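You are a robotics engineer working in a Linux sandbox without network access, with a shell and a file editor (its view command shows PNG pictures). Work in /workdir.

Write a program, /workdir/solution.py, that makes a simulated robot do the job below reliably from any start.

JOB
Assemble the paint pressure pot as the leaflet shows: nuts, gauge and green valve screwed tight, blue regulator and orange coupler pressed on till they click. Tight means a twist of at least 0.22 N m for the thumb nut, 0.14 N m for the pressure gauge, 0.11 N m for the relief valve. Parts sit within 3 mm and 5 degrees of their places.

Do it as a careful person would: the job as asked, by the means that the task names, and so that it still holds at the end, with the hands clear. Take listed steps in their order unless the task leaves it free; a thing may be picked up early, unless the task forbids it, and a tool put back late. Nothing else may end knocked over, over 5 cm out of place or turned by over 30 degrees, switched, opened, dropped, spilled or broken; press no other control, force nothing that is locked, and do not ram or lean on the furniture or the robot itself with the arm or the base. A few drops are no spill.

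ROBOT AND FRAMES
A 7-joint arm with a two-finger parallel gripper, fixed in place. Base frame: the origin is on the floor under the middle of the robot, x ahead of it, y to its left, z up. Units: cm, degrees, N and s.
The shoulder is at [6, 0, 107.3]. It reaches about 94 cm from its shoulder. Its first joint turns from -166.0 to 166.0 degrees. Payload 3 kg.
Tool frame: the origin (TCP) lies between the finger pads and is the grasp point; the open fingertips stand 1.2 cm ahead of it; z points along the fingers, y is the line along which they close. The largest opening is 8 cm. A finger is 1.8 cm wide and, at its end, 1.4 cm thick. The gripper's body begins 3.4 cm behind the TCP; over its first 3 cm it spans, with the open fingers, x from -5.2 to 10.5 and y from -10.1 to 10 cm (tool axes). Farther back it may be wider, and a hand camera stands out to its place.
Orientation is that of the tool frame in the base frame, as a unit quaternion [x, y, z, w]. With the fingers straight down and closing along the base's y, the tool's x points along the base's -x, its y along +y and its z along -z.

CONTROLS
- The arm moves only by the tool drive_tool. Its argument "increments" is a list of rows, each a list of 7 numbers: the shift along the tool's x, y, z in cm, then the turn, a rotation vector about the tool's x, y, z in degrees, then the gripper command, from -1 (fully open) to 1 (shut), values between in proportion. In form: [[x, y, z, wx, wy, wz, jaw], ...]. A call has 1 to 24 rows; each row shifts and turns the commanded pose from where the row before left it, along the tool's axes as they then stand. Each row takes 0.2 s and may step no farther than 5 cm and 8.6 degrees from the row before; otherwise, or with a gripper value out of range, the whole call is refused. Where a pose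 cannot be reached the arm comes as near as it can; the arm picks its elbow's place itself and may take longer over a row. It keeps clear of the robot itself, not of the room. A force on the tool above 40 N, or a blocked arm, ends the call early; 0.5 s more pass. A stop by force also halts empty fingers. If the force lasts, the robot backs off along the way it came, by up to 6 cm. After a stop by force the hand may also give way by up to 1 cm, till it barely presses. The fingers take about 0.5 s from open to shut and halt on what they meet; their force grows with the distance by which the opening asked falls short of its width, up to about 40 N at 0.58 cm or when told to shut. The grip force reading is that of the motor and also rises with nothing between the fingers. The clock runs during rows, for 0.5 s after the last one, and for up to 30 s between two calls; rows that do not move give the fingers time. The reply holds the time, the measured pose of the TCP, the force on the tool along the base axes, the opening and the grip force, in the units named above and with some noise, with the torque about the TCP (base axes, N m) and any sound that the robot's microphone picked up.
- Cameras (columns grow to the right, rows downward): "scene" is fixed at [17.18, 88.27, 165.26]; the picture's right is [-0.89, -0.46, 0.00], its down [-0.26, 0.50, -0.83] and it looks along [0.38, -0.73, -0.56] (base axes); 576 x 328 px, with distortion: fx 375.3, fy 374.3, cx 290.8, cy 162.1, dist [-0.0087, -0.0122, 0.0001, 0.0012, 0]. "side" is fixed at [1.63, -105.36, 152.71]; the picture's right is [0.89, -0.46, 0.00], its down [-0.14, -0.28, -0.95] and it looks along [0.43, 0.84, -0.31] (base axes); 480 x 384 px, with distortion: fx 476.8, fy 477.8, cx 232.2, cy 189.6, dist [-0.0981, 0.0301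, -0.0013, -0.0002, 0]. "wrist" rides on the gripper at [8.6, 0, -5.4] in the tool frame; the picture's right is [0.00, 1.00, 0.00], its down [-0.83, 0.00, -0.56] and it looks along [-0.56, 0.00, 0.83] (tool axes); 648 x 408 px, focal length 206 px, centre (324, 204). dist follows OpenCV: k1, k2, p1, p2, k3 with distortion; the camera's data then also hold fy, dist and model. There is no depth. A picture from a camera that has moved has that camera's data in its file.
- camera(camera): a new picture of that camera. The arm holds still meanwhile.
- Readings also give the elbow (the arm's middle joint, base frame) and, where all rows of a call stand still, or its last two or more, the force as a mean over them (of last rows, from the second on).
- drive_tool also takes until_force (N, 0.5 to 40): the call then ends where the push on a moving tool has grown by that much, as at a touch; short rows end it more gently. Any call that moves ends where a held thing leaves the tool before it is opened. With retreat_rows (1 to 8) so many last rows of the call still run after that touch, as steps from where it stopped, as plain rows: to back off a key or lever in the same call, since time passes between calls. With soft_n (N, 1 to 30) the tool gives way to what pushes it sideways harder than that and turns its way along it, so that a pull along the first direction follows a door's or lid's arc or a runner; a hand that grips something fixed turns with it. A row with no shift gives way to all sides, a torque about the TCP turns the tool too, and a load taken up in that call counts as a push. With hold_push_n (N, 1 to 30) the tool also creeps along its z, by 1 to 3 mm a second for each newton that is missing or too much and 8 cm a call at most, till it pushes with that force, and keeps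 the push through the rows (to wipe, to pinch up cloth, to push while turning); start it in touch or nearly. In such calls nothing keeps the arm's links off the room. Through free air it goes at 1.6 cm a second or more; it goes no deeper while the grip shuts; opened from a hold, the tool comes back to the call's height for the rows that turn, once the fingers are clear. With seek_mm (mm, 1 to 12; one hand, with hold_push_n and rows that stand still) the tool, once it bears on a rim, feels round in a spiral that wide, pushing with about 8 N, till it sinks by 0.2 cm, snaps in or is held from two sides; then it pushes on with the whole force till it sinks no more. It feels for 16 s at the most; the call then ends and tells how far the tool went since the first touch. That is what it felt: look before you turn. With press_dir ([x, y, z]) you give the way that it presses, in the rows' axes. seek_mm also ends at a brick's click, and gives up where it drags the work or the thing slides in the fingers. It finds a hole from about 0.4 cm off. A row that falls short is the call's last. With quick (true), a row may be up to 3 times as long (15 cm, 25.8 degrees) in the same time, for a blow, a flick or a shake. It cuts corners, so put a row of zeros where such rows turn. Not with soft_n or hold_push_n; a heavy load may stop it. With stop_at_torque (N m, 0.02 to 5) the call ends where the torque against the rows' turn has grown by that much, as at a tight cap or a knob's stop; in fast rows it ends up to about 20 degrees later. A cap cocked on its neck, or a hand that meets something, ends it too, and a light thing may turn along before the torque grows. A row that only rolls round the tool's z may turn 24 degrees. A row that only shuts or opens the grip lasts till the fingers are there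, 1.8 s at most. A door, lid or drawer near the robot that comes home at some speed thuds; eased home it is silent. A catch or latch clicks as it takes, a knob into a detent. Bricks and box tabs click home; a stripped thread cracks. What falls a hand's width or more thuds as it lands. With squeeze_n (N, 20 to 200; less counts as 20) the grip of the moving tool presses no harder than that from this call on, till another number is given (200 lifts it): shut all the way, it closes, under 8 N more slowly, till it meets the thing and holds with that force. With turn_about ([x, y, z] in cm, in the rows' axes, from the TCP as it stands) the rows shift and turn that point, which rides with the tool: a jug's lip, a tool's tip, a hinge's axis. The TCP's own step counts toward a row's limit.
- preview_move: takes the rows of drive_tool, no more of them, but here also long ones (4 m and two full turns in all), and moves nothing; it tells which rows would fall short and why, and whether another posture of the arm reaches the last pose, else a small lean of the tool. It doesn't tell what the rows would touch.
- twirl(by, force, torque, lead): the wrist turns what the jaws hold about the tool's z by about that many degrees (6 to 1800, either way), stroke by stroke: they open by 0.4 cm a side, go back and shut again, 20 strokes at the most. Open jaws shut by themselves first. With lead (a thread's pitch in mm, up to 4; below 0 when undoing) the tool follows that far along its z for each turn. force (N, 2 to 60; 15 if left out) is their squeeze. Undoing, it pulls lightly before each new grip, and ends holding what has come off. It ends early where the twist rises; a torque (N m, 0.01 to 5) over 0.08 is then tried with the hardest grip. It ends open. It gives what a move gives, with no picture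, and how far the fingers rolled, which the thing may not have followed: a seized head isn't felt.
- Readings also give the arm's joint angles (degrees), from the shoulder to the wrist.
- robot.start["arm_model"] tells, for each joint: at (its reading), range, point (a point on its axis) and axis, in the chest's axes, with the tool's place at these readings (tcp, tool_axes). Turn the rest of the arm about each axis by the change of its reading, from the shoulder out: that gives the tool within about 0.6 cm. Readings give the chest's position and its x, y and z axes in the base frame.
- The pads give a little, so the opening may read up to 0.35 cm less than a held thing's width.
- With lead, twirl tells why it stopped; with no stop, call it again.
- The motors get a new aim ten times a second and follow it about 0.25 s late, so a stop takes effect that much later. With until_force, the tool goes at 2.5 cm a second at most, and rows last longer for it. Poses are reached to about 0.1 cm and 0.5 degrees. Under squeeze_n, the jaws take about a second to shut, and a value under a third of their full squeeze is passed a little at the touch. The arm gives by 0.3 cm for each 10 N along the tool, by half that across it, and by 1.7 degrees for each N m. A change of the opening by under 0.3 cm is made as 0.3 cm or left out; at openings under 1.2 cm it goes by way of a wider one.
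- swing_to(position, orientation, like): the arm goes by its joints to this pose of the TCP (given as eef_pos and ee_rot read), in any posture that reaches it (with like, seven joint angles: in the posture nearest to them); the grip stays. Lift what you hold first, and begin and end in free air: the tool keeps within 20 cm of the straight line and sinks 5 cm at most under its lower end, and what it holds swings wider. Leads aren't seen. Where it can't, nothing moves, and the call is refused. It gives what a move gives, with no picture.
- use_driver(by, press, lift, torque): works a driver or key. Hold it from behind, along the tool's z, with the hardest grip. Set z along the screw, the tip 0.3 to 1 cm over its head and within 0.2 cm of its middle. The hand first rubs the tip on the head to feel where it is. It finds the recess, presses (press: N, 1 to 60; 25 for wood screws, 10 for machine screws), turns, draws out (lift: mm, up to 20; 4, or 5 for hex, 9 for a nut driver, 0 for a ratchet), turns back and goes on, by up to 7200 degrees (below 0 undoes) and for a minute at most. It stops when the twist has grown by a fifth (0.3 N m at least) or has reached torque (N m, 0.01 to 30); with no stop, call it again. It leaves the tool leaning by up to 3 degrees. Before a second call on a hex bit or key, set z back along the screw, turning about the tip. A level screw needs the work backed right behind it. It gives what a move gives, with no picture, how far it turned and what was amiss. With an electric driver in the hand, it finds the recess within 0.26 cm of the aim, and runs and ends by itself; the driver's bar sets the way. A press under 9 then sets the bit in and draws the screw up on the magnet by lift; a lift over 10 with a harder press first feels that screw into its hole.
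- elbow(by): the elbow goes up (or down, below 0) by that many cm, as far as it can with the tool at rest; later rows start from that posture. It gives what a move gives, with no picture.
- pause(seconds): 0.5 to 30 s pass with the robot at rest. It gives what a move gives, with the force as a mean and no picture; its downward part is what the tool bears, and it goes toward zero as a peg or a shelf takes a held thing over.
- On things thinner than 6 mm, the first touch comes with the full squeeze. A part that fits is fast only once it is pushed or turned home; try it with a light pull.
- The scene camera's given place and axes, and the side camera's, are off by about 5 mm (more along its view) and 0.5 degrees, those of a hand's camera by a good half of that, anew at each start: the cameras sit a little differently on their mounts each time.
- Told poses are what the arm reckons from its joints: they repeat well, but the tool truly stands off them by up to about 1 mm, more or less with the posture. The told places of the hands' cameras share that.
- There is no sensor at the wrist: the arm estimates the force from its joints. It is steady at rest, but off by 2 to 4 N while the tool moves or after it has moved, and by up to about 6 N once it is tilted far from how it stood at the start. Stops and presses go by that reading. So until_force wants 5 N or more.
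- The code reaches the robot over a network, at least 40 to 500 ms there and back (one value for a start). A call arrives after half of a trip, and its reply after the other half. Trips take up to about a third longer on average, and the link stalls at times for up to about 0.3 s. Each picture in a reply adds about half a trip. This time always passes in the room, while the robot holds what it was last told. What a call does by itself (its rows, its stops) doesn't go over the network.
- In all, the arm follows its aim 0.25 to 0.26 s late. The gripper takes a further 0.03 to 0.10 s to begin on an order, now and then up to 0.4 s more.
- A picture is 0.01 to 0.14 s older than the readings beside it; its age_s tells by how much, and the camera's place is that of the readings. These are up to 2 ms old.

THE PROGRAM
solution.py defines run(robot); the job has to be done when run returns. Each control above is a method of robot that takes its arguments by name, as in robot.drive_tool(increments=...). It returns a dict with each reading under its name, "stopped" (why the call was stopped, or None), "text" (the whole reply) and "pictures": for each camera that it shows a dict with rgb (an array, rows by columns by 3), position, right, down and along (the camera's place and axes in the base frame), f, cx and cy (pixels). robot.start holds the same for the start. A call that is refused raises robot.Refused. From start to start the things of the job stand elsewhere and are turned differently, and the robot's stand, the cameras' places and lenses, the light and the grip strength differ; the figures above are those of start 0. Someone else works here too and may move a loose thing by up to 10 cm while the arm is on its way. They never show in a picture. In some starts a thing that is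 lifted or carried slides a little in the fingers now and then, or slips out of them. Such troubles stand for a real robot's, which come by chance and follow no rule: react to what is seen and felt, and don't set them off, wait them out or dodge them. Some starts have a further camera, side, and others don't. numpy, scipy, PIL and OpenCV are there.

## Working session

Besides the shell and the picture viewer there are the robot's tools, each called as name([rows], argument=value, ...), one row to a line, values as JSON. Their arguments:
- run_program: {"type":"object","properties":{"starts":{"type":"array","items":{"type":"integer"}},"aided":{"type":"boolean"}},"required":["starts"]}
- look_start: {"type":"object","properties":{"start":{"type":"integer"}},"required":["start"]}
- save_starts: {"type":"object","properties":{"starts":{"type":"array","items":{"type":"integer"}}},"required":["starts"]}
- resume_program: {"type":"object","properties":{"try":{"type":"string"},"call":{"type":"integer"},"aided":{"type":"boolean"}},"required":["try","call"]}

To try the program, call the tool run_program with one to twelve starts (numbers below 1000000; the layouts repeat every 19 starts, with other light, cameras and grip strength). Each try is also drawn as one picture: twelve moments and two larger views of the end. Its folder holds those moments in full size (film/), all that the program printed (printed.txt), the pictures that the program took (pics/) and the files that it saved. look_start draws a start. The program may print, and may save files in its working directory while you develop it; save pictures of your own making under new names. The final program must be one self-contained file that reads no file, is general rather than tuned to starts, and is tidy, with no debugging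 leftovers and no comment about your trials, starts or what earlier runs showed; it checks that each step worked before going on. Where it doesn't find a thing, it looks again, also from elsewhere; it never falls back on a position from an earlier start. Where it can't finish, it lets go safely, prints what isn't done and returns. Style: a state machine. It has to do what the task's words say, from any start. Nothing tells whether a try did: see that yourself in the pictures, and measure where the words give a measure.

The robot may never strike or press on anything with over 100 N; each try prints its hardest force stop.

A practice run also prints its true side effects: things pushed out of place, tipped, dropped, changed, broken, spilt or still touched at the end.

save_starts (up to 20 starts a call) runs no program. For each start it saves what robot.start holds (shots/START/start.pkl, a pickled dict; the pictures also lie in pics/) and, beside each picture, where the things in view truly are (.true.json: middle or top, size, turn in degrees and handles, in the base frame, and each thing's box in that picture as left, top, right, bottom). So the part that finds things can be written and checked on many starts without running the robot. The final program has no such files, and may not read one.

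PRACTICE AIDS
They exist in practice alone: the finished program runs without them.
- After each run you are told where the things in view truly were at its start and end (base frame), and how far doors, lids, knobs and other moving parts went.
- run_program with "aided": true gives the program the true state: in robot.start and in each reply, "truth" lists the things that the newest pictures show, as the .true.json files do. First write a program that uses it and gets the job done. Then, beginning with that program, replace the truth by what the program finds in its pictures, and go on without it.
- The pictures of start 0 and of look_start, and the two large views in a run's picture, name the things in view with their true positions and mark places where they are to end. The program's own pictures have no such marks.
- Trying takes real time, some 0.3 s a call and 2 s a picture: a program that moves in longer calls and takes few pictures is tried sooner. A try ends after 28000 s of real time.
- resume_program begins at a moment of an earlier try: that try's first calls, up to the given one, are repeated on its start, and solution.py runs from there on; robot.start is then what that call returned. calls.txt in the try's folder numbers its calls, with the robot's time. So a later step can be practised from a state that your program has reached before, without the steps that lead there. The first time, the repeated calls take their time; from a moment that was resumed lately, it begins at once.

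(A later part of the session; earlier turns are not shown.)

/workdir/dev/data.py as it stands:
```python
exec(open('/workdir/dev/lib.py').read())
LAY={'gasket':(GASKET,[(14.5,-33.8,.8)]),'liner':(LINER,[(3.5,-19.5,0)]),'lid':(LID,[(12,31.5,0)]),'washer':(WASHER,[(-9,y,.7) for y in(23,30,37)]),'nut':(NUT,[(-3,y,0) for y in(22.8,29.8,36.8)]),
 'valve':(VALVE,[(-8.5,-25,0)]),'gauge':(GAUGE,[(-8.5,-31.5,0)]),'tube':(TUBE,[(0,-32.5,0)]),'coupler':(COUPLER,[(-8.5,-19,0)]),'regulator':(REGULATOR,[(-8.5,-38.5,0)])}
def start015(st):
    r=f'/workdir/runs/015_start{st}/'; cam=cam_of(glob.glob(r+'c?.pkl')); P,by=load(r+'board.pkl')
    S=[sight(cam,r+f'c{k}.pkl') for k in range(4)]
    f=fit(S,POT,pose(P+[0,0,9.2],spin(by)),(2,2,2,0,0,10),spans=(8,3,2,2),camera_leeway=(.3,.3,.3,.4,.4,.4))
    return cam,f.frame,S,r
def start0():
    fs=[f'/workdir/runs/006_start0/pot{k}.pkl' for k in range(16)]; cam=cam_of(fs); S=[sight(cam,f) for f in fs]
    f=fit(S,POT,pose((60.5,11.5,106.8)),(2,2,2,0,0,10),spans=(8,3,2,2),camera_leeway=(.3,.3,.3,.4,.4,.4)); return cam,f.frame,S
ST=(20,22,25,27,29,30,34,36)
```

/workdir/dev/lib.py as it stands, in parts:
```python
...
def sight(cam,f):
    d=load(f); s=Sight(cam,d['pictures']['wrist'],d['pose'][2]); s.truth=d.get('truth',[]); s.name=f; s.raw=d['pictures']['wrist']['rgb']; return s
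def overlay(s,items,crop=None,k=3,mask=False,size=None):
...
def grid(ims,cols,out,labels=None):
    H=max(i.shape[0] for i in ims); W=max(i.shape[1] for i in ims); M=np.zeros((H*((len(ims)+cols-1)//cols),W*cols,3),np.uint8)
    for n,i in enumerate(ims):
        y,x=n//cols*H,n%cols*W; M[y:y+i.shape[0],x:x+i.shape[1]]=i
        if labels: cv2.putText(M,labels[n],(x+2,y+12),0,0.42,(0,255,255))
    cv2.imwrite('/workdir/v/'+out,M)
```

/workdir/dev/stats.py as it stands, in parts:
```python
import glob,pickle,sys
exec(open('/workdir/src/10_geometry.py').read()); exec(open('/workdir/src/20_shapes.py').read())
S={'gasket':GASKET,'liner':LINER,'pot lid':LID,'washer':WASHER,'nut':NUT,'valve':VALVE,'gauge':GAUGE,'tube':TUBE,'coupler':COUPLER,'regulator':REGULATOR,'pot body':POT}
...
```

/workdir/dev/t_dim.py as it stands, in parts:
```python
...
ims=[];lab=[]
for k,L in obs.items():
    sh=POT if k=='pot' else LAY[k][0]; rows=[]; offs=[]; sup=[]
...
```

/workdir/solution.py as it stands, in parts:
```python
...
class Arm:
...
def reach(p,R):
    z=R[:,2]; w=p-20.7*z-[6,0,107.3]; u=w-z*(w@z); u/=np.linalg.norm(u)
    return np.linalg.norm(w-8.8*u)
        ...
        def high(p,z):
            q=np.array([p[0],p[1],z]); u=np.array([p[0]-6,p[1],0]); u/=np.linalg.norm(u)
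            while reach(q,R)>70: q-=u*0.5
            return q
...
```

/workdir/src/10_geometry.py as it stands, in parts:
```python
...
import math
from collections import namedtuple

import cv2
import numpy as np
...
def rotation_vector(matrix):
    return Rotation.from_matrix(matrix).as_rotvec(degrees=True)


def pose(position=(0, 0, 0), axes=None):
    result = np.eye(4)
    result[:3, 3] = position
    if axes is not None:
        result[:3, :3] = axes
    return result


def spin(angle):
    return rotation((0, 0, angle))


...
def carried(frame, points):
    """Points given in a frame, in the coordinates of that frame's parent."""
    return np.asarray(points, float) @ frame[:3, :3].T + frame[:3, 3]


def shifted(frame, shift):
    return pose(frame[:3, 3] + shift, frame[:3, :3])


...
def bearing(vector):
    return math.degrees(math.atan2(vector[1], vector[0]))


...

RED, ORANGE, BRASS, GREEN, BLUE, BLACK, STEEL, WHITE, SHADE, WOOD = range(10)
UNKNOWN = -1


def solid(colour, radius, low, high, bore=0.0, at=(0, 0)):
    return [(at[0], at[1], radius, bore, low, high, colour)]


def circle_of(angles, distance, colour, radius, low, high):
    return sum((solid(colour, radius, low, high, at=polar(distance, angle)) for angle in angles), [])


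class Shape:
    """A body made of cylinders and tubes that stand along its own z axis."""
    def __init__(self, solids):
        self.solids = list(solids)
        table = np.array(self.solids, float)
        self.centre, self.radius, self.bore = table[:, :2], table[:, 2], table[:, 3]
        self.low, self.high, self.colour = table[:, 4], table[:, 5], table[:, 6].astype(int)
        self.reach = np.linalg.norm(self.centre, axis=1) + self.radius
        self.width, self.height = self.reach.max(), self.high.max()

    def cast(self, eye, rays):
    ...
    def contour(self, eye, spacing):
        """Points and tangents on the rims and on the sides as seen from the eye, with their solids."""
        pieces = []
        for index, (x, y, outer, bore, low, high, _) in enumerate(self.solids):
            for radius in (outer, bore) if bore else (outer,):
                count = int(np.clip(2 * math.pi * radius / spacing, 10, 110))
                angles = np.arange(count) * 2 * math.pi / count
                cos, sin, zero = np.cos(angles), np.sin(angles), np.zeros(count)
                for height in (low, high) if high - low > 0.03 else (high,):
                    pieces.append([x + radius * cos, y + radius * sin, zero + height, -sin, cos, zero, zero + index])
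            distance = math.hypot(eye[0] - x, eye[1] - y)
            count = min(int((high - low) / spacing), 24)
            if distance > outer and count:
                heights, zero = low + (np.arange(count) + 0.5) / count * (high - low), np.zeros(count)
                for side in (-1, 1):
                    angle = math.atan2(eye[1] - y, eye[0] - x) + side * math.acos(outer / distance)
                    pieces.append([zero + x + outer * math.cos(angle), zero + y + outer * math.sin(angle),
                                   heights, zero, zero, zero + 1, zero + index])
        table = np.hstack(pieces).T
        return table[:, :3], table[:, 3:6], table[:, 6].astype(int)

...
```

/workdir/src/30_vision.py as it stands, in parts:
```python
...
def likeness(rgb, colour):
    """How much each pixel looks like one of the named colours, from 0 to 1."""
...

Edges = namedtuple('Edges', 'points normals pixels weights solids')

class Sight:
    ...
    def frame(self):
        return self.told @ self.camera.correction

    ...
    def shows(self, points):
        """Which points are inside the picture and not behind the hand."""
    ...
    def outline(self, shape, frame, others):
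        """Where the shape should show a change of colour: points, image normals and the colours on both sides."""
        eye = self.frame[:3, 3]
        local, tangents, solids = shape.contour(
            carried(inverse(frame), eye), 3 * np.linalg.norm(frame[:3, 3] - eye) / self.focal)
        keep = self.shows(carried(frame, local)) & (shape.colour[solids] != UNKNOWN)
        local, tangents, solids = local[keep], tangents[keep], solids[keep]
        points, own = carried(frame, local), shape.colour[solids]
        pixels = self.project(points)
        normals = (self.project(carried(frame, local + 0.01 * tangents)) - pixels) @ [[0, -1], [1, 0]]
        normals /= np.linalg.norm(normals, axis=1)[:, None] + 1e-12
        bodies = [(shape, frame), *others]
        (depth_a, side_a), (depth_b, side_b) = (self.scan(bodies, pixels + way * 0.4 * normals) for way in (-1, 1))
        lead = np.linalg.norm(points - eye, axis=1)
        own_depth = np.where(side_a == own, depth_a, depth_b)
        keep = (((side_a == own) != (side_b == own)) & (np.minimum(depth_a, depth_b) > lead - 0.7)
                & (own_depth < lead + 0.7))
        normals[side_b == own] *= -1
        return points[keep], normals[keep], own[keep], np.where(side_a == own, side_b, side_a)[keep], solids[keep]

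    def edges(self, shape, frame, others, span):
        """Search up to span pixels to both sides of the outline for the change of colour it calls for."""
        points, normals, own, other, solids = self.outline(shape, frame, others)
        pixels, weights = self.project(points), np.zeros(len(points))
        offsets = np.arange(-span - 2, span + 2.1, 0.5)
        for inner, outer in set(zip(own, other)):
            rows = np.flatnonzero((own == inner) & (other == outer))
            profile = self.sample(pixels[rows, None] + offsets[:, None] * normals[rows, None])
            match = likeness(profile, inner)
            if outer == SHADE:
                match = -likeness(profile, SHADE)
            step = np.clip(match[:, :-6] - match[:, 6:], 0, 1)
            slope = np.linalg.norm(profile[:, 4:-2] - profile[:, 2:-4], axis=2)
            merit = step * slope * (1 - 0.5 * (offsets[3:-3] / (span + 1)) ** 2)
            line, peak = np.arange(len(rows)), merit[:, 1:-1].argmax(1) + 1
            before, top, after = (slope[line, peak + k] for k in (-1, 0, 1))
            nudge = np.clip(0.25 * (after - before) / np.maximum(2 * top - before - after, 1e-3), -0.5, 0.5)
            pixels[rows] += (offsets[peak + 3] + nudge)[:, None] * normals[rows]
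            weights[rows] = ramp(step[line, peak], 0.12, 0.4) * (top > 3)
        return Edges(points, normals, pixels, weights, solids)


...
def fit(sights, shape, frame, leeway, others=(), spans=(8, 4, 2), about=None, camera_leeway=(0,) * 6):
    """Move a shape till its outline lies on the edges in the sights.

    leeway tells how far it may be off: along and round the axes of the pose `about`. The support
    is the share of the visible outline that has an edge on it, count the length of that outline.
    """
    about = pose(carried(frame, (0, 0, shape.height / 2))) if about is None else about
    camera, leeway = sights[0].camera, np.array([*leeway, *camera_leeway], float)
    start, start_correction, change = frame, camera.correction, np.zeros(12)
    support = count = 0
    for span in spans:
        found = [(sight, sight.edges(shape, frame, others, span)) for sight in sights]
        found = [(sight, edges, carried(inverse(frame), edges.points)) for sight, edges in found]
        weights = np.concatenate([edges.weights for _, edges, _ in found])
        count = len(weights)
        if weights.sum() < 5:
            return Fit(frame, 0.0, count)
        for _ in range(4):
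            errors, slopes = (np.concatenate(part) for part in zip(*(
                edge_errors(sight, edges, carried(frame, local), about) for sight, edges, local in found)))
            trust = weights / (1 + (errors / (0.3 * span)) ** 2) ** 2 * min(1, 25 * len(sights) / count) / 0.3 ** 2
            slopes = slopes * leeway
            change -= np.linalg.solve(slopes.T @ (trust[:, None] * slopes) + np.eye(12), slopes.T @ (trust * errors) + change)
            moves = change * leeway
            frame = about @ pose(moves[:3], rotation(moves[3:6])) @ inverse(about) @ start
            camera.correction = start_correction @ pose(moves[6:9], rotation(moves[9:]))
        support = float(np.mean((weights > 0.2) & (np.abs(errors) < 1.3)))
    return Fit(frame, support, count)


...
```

```bash
cd /workdir; python3 - <<'E'
import re
p='src/10_geometry.py'; s=open(p).read()
s=s.replace("RED, ORANGE, BRASS, GREEN, BLUE, BLACK, STEEL, WHITE, SHADE, WOOD = range(10)\nUNKNOWN = -1\n",
"RED, ORANGE, BRASS, GREEN, BLUE, BLACK, STEEL, WHITE, SHADE = range(9)\nMIRROR = 9      # takes on the colour of its surroundings\nUNKNOWN = -1    # hides what is behind it, but is not looked for\n")
s=s.replace("from collections import namedtuple\n","from collections import namedtuple\nfrom dataclasses import dataclass\n")
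s=s.replace('''        self.reach = np.linalg.norm(self.centre, axis=1) + self.radius
        self.width, self.height = self.reach.max(), self.high.max()
''','''        self.extent = (np.linalg.norm(self.centre, axis=1) + self.radius).max()
        self.height = self.high.max()
''')
s=s.replace('''        for index, (x, y, outer, bore, low, high, _) in enumerate(self.solids):
''','''        for index, (x, y, outer, bore, low, high, colour) in enumerate(self.solids):
            if colour == UNKNOWN:
                continue
''')
open(p,'w').write(s)
p='src/30_vision.py'; s=open(p).read()
s=s.replace("keep = self.shows(carried(frame, local)) & (shape.colour[solids] != UNKNOWN)","keep = self.shows(carried(frame, local))")
s=s.replace('''            match = likeness(profile, inner)
            if outer == SHADE:
                match = -likeness(profile, SHADE)
            step = np.clip(match[:, :-6] - match[:, 6:], 0, 1)
            slope = np.linalg.norm(profile[:, 4:-2] - profile[:, 2:-4], axis=2)
''','''            match = -likeness(profile, SHADE) if outer == SHADE else likeness(profile, inner)
            slope = np.linalg.norm(profile[:, 4:-2] - profile[:, 2:-4], axis=2)
            step = np.clip(match[:, :-6] - match[:, 6:], 0, 1) if inner != MIRROR else 0.25 + 0 * slope
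''')
s=s.replace("Edges = namedtuple('Edges', 'points normals pixels weights solids')","Edges = namedtuple('Edges', 'points normals pixels weights solids')")
s=s.replace('''        weights = np.concatenate([edges.weights for _, edges, _ in found])
        count = len(weights)
        if weights.sum() < 5:
''','''        weights = np.concatenate([edges.weights for _, edges, _ in found])
        telling = np.concatenate([shape.colour[edges.solids] != MIRROR for _, edges, _ in found])
        count = int(telling.sum())
        if weights[telling].sum() < 5:
''')
s=s.replace("support = float(np.mean((weights > 0.2) & (np.abs(errors) < 1.3)))","support = float(np.mean(((weights > 0.2) & (np.abs(errors) < 1.3))[telling]))")
s=s.replace("            slopes = slopes * leeway\n","            slopes = slopes * leeway\n")
open(p,'w').write(s)
E
cat > src/20_shapes.py <<'E'
# The pot's frame lies in the middle of its flange, with x away from the red pin.
# A part's frame lies in the middle of its foot.
STUDS, PIN, STUD_CIRCLE = (0, 120, 240), 180, 8.1
GREEN_PORT, WHITE_PORT, BLUE_PORT, PORT_CIRCLE = 180, 60, 300, 4.7
POT_HEIGHT, LID_SEAT = 9.2, 0.6

POT = Shape(solid(STEEL, 9.55, -0.1, 0, bore=5.56) + solid(SHADE, 5.56, -0.02, -0.01)
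            + solid(UNKNOWN, 9.54, -1.0, -0.1) + solid(UNKNOWN, 6.5, -POT_HEIGHT, -1.0)
            + circle_of(STUDS, STUD_CIRCLE, UNKNOWN, 0.4, 0, 2.8) + circle_of([PIN], STUD_CIRCLE, RED, 0.28, 0, 1.7))
GASKET = Shape(solid(RED, 7.53, 0, 0.6, bore=5.88))
LINER = Shape(solid(WHITE, 5.46, 0.4, 9.38) + solid(WHITE, 5.1, 0, 0.4) + solid(SHADE, 5.25, 9.38, 9.39))
CLOSED_LID = Shape(solid(STEEL, 9.59, 0.7, 0.8) + solid(UNKNOWN, 9.58, 0, 0.7) + solid(UNKNOWN, 6.3, 0.8, 2.3)
                   + solid(UNKNOWN, 1.55, 2.3, 4.6) + solid(SHADE, 0.62, 4.6, 4.61)
                   + circle_of([PIN], STUD_CIRCLE, RED, 0.88, 0.8, 0.82)
                   + circle_of([GREEN_PORT], PORT_CIRCLE, GREEN, 1.1, 2.3, 2.54)
                   + circle_of([BLUE_PORT], PORT_CIRCLE, BLUE, 1.08, 2.3, 2.54)
                   + circle_of([WHITE_PORT], PORT_CIRCLE, UNKNOWN, 1.1, 2.3, 2.54)
                   + circle_of([GREEN_PORT, WHITE_PORT], PORT_CIRCLE, UNKNOWN, 0.32, 2.54, 3.4)
                   + circle_of([BLUE_PORT], PORT_CIRCLE, UNKNOWN, 0.5, 2.54, 3.7))
LID = Shape(CLOSED_LID.solids + circle_of(STUDS, STUD_CIRCLE, SHADE, 0.44, 0.8, 0.81))
WASHER = Shape(solid(BRASS, 1.08, 0.05, 0.4))
NUT = Shape(solid(BLACK, 1.38, 1.46, 2.65) + circle_of(range(0, 360, 72), 1.1, BLACK, 0.56, 1.46, 2.65)
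            + solid(BLACK, 0.97, 0.06, 1.46))
VALVE = Shape(solid(GREEN, 1.21, 2.75, 3.88) + solid(BRASS, 0.78, 0, 1.0) + solid(BRASS, 0.68, 1.0, 2.75))
GAUGE = Shape(solid(WHITE, 1.76, 4.2, 4.42) + solid(MIRROR, 2.0, 2.8, 4.18)
              + solid(BRASS, 0.87, 0, 1.0) + solid(BRASS, 0.7, 1.0, 2.8))
TUBE = Shape(solid(BRASS, 1.05, 11.92, 13.25) + solid(BRASS, 0.33, 13.25, 14.3) + solid(MIRROR, 0.55, 0, 11.92))
COUPLER = Shape(solid(ORANGE, 1.0, 0.07, 1.93) + solid(STEEL, 0.32, 1.93, 3.6))
REGULATOR = Shape(solid(BLUE, 1.39, 3.25, 5.02) + solid(BLUE, 1.1, 5.02, 5.3) + solid(BLACK, 1.58, 1.55, 3.25)
                  + solid(BRASS, 1.06, 0.04, 1.55))

E
sed -i "s/for k,L in obs.items():/for k,L in obs.items():\n    if len(sys.argv)>1 and k not in sys.argv: continue/" dev/t_dim.py; python3 dev/t_dim.py | grep -v "0.56, 0.0" | cut -c1-200
cat > dev/t_hand.py <<'E'
exec(open('/workdir/dev/data.py').read())
cam,pot,S=start0(); print(pot[:3,3],cam.correction[:3,3],rotation_vector(cam.correction[:3,:3]))
R='/workdir/runs/'
T=[('008_start0/g2',GASKET,'gasket',.3),('008_start0/g4',GASKET,'gasket',.3),('008_start0/l2',LINER,'liner',4.7),('008_start0/l3',LINER,'liner',4.7),('009_start0/d2',LID,'pot lid',2.3),('009_start0/d3',LID,'pot lid',2.3),
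('010_start0/w0b',WASHER,'washer',.2),('010_start0/w0c',WASHER,'washer',.2),('010_start0/w1c',WASHER,'washer',.2),('011_start0/n0b',NUT,'nut',1.35),('011_start0/n0c',NUT,'nut',1.35),('014_start0/valveb',VALVE,'valve',2),('014_start0/gaugeb',GAUGE,'gauge',2.2),
('016_start0/tubec',TUBE,'tube',7.2),('016_start0/tubed',TUBE,'tube',7.2),('016_start0/couplerb',COUPLER,'coupler',1.8),('016_start0/regulatorb',REGULATOR,'regul',2.65)]
ims=[];lab=[]
for f,sh,name,h in T:
    s=sight(cam,R+f+'.pkl'); t=min((t for t in s.truth if name in t['name']),key=lambda t:np.linalg.norm(np.array(t['centre'])-s.tool[:3,3]))
    fr=pose(np.array(t['centre'])+[.06,-.085,-h-.04],spin(t['yaw']+90-(18 if sh is NUT else 0))); big=sh.extent>4
    if sh is NUT: fr=shifted(fr,fr[:3,0]*0+spin(t['yaw']+90)@[0,.15,0])
    about=pose(s.tool[:3,3],spin(bearing(-s.tool[:3,0]))); out=''
    for d in ((0,0,0),(0,0,.4)):
        g=fit([s],sh,shifted(fr,d),(.3,.2,.4,3,3,4) if big else (.1,.1,.4,.7,2.5,8),spans=(12,6,3,2),about=about)
        out+=f' | {(g.frame[:3,3]-fr[:3,3]).round(2)} {rotation_vector(g.frame[:3,:3]@fr[:3,:3].T).round(1)} {g.support:.2f}'
    print(f,g.count,out); ims.append(overlay(s,[(sh,g.frame,())],size=315)); lab.append(f[11:])
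grid(ims,6,'a.png',lab)
E
python3 dev/t_hand.py
```

```text
gasket off [-0.032 -0.031 -1.488] [0.047 0.053 1.986] support [0.76 0.8 ]
    [0.0, 0.0, 7.53, 5.88, 0.0, 0.6, 0.0]  top dr-0.00 dz-0.04 (1.0,0.2) bot dr-0.07 dz+0.34 (0.9,0.3) limb dr+0.00 dz-0.00 (1.0,0.3) itop dr+0.03 dz+0.03 (0.9,0.2) ibot dr+0.19 dz-0.06 (1.0,0.5)
liner off [-0.003  0.003 -0.233] [0.032 0.019 1.741] support [0.52 0.6 ]
    [0.0, 0.0, 5.46, 0.0, 0.4, 9.38, 7.0]  top dr-0.00 dz+0.00 (0.9,0.3) bot dr-0.33 dz-0.04 (1.0,0.2) limb dr-0.00 dz-0.00 (1.0,0.3)
    [0.0, 0.0, 5.25, 0.0, 9.38, 9.39, 8.0]  top dr+0.01 dz+0.01 (0.5,0.3)
lid off [ 0.051 -0.007 -0.025] [0.06  0.029 0.125] support [0.96 0.99]
    [0.0, 0.0, 9.59, 0.0, 0.7, 0.8, 6.0]  top dr+0.01 dz+0.00 (1.0,0.2) bot dr+0.01 dz+0.08 (1.0,0.2)
    [0.0, 0.0, 0.62, 0.0, 4.6, 4.61, 8.0]  top dr+0.01 dz-0.02 (1.0,0.2)
    [-8.1, 0.0, 0.88, 0.0, 0.8, 0.82, 0.0]  top dr+0.00 dz-0.01 (1.0,0.2)
    [-4.7, 0.0, 1.1, 0.0, 2.3, 2.54, 3.0]  top dr-0.00 dz-0.02 (1.0,0.2) bot dr+0.00 dz-0.05 (1.0,0.2)
    [2.35, -4.07, 1.08, 0.0, 2.3, 2.54, 4.0]  top dr-0.00 dz-0.02 (0.8,0.2) bot dr-0.00 dz-0.06 (1.0,0.2)
    [8.1, 0.0, 0.44, 0.0, 0.8, 0.81, 8.0]  top dr-0.06 dz+0.01 (1.0,0.2)
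    [-4.05, 7.01, 0.44, 0.0, 0.8, 0.81, 8.0]  top dr-0.01 dz-0.00 (1.0,0.2)
    [-4.05, -7.01, 0.44, 0.0, 0.8, 0.81, 8.0]  top dr+0.01 dz-0.03 (1.0,0.3)
washer off [0.028 0.003 0.131] [0.048 0.03  5.833] support [0.88 0.96]
    [0.0, 0.0, 1.08, 0.0, 0.05, 0.4, 2.0]  top dr-0.01 dz+0.00 (1.0,0.3) bot dr-0.00 dz+0.02 (1.0,0.4) limb dr-0.01 dz-0.00 (1.0,0.7)
nut off [  0.025   0.203 -18.166] [0.062 0.025 0.636] support [0.94 0.98]
    [0.0, 0.0, 1.38, 0.0, 1.46, 2.65, 5.0]  top dr+0.02 dz-0.02 (1.0,0.3) bot dr+0.01 dz+0.01 (1.0,0.2) limb dr+0.03 dz-0.00 (1.0,0.2)
    [0.0, 0.0, 0.97, 0.0, 0.06, 1.46, 5.0]  bot dr+0.01 dz+0.01 (1.0,0.1) limb dr+0.00 dz-0.00 (1.0,0.1)
valve off [ 0.011 -0.001  0.144] [0.048 0.024 2.078] support [0.79 0.82]
    [0.0, 0.0, 1.21, 0.0, 2.75, 3.88, 3.0]  top dr-0.00 dz-0.06 (1.0,0.7) bot dr+0.01 dz+0.01 (1.0,0.7) limb dr+0.04 dz-0.00 (1.0,0.4)
    [0.0, 0.0, 0.78, 0.0, 0.0, 1.0, 2.0]  top dr+0.03 dz+0.09 (0.9,0.4) bot dr-0.00 dz+0.02 (1.0,0.2) limb dr+0.01 dz-0.00 (1.0,0.6)
gauge off [ 0.007 -0.008  0.177] [0.042 0.025 1.763] support [0.76 0.84]
    [0.0, 0.0, 1.76, 0.0, 4.2, 4.42, 7.0]  top dr+0.00 dz+0.03 (1.0,0.3) bot dr+0.01 dz+0.13 (1.0,0.4)
    [0.0, 0.0, 0.87, 0.0, 0.0, 1.0, 2.0]  bot dr+0.00 dz-0.01 (1.0,0.2)
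tube off [ 0.006 -0.006  0.993] [0.036 0.031 2.464] support [0.82 0.93]
    [0.0, 0.0, 1.05, 0.0, 11.92, 13.25, 2.0]  top dr-0.03 dz-0.04 (1.0,0.5) bot dr+0.01 dz+0.02 (1.0,0.5) limb dr+0.00 dz-0.00 (1.0,0.4)
    [0.0, 0.0, 0.33, 0.0, 13.25, 14.3, 2.0]  top dr-0.02 dz+0.01 (1.0,0.3)
coupler off [ 0.008  0.    -0.238] [0.038 0.016 0.739] support [0.82 0.85]
    [0.0, 0.0, 1.0, 0.0, 0.07, 1.93, 1.0]  top dr+0.01 dz-0.03 (0.9,0.2) bot dr+0.01 dz+0.02 (1.0,0.2) limb dr+0.01 dz-0.00 (1.0,0.1)
    [0.0, 0.0, 0.32, 0.0, 1.93, 3.6, 6.0]  top dr-0.03 dz+0.01 (1.0,0.2) bot dr-0.08 dz+0.17 (0.9,0.6) limb dr-0.05 dz-0.00 (1.0,0.6)
regulator off [-0.009  0.018  3.735] [0.048 0.026 1.18 ] support [0.83 0.95]
    [0.0, 0.0, 1.39, 0.0, 3.25, 5.02, 4.0]  top dr+0.00 dz-0.04 (1.0,0.3) bot dr+0.01 dz+0.14 (1.0,0.2) limb dr-0.00 dz-0.00 (1.0,0.3)
    [0.0, 0.0, 1.1, 0.0, 5.02, 5.3, 4.0]  top dr-0.00 dz-0.02 (1.0,0.2)
    [0.0, 0.0, 1.58, 0.0, 1.55, 3.25, 5.0]  top dr+0.01 dz-0.05 (0.8,0.3) bot dr-0.01 dz+0.02 (1.0,0.2) limb dr-0.00 dz-0.00 (1.0,0.2)
    [0.0, 0.0, 1.06, 0.0, 0.04, 1.55, 2.0]  bot dr+0.01 dz-0.01 (1.0,0.2)
pot off [-0.     0.     0.007] [0.001 0.001 0.023] support [0.95 0.96]
    [0.0, 0.0, 9.55, 5.56, -0.1, 0.0, 6.0]  top dr-0.00 dz-0.04 (0.9,0.2) bot dr+0.01 dz-0.00 (1.0,0.3) itop dr-0.00 dz-0.00 (1.0,0.1) ibot dr+0.00 dz+0.10 (1.0,0.1)
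    [0.0, 0.0, 5.56, 0.0, -0.02, -0.01, 8.0]  top dr-0.00 dz+0.01 (1.0,0.1)
    [-8.1, 0.0, 0.28, 0.0, 0.0, 1.7, 0.0]  top dr-0.00 dz-0.07 (1.0,0.3) bot dr-0.00 dz+0.03 (1.0,0.2) limb dr+0.00 dz-0.00 (1.0,0.2)
[ 60.548  11.418 106.743] [-0.082 -0.058 -0.056] [ 0.262 -0.081  0.203]
008_start0/g2 163  | [-0.02  0.05 -0.  ] [ 0.9 -0.   0.1] 0.81 | [-0.01  0.04 -0.02] [ 1.1 -0.1  0. ] 0.85
008_start0/g4 163  | [-0.01  0.08  0.01] [ 1.3 -0.2  0. ] 0.81 | [-0.01  0.08  0.01] [ 1.4 -0.2  0.1] 0.81
008_start0/l2 207  | [ 0.37 -0.11 -0.02] [ 0.7 -1.4  0.9] 0.57 | [ 0.34 -0.11  0.12] [ 0.1 -1.6  0.5] 0.47
008_start0/l3 207  | [ 0.27 -0.19 -0.08] [ 0.3 -0.5  1.1] 0.54 | [ 0.33 -0.03  0.24] [-0.1 -1.6  0.5] 0.42
009_start0/d2 226  | [0.01 0.01 0.04] [ 0.1 -0.1 -0.4] 0.94 | [0.01 0.01 0.04] [ 0.1 -0.1 -0.4] 0.94
009_start0/d3 225  | [-0.01  0.07 -0.  ] [ 0.3 -0.2 -0.1] 0.82 | [-0.01  0.07 -0.  ] [ 0.3 -0.2 -0.1] 0.82
010_start0/w0b 50  | [ 0.06  0.   -0.07] [-0.  -2.9 -4.4] 0.96 | [ 0.01 -0.02 -0.04] [ 0.5 -2.6  5.8] 0.96
010_start0/w0c 51  | [0.02 0.05 0.05] [ 0.3 -0.7 -2.4] 0.94 | [0.01 0.05 0.06] [ 0.3 -0.6  3.8] 0.98
010_start0/w1c 52  | [-0.04 -0.04 -0.06] [-0.4  0.1 -3.7] 0.92 | [-0.03 -0.04 -0.06] [ 0.3  0.4 -4. ] 0.94
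011_start0/n0b 91  | [ 0.03  0.   -0.  ] [0.  1.2 0.1] 0.79 | [ 0.03  0.   -0.  ] [0.  1.3 0.3] 0.80
011_start0/n0c 91  | [ 0.06  0.05 -0.07] [0.  0.8 1.1] 0.82 | [ 0.06  0.05 -0.07] [0.1 0.7 0.9] 0.82
014_start0/valveb 93  | [ 0.06 -0.01 -0.01] [-0.1 -1.2 -0.1] 0.60 | [ 0.05 -0.01  0.  ] [-0.1 -1.2  0.3] 0.61
014_start0/gaugeb 97  | [0.04 0.02 0.04] [ 0.3 -3.2  5.4] 0.56 | [-0.13  0.01  0.19] [ 0.7  1.8 -2.4] 0.43
016_start0/tubec 41  | [0.08 0.13 0.1 ] [ 0.5 -0.5  1.1] 0.85 | [0.11 0.13 0.07] [ 0.5 -0.4  3.3] 0.85
016_start0/tubed 41  | [-0.35 -0.04  0.04] [-0.1  1.6 -3.9] 0.85 | [-0.36 -0.04  0.04] [0.  1.6 5.9] 0.80
016_start0/couplerb 95  | [ 0.05 -0.   -0.07] [-0.8 -1.3 -4.2] 0.59 | [ 0.05  0.   -0.08] [-1.2 -1.2 -5.7] 0.60
016_start0/regulatorb 142  | [-0.03  0.06 -0.09] [ 0.5  3.  -7.7] 0.73 | [-0.05  0.07 -0.07] [ 0.7  2.8 -9.5] 0.70
```

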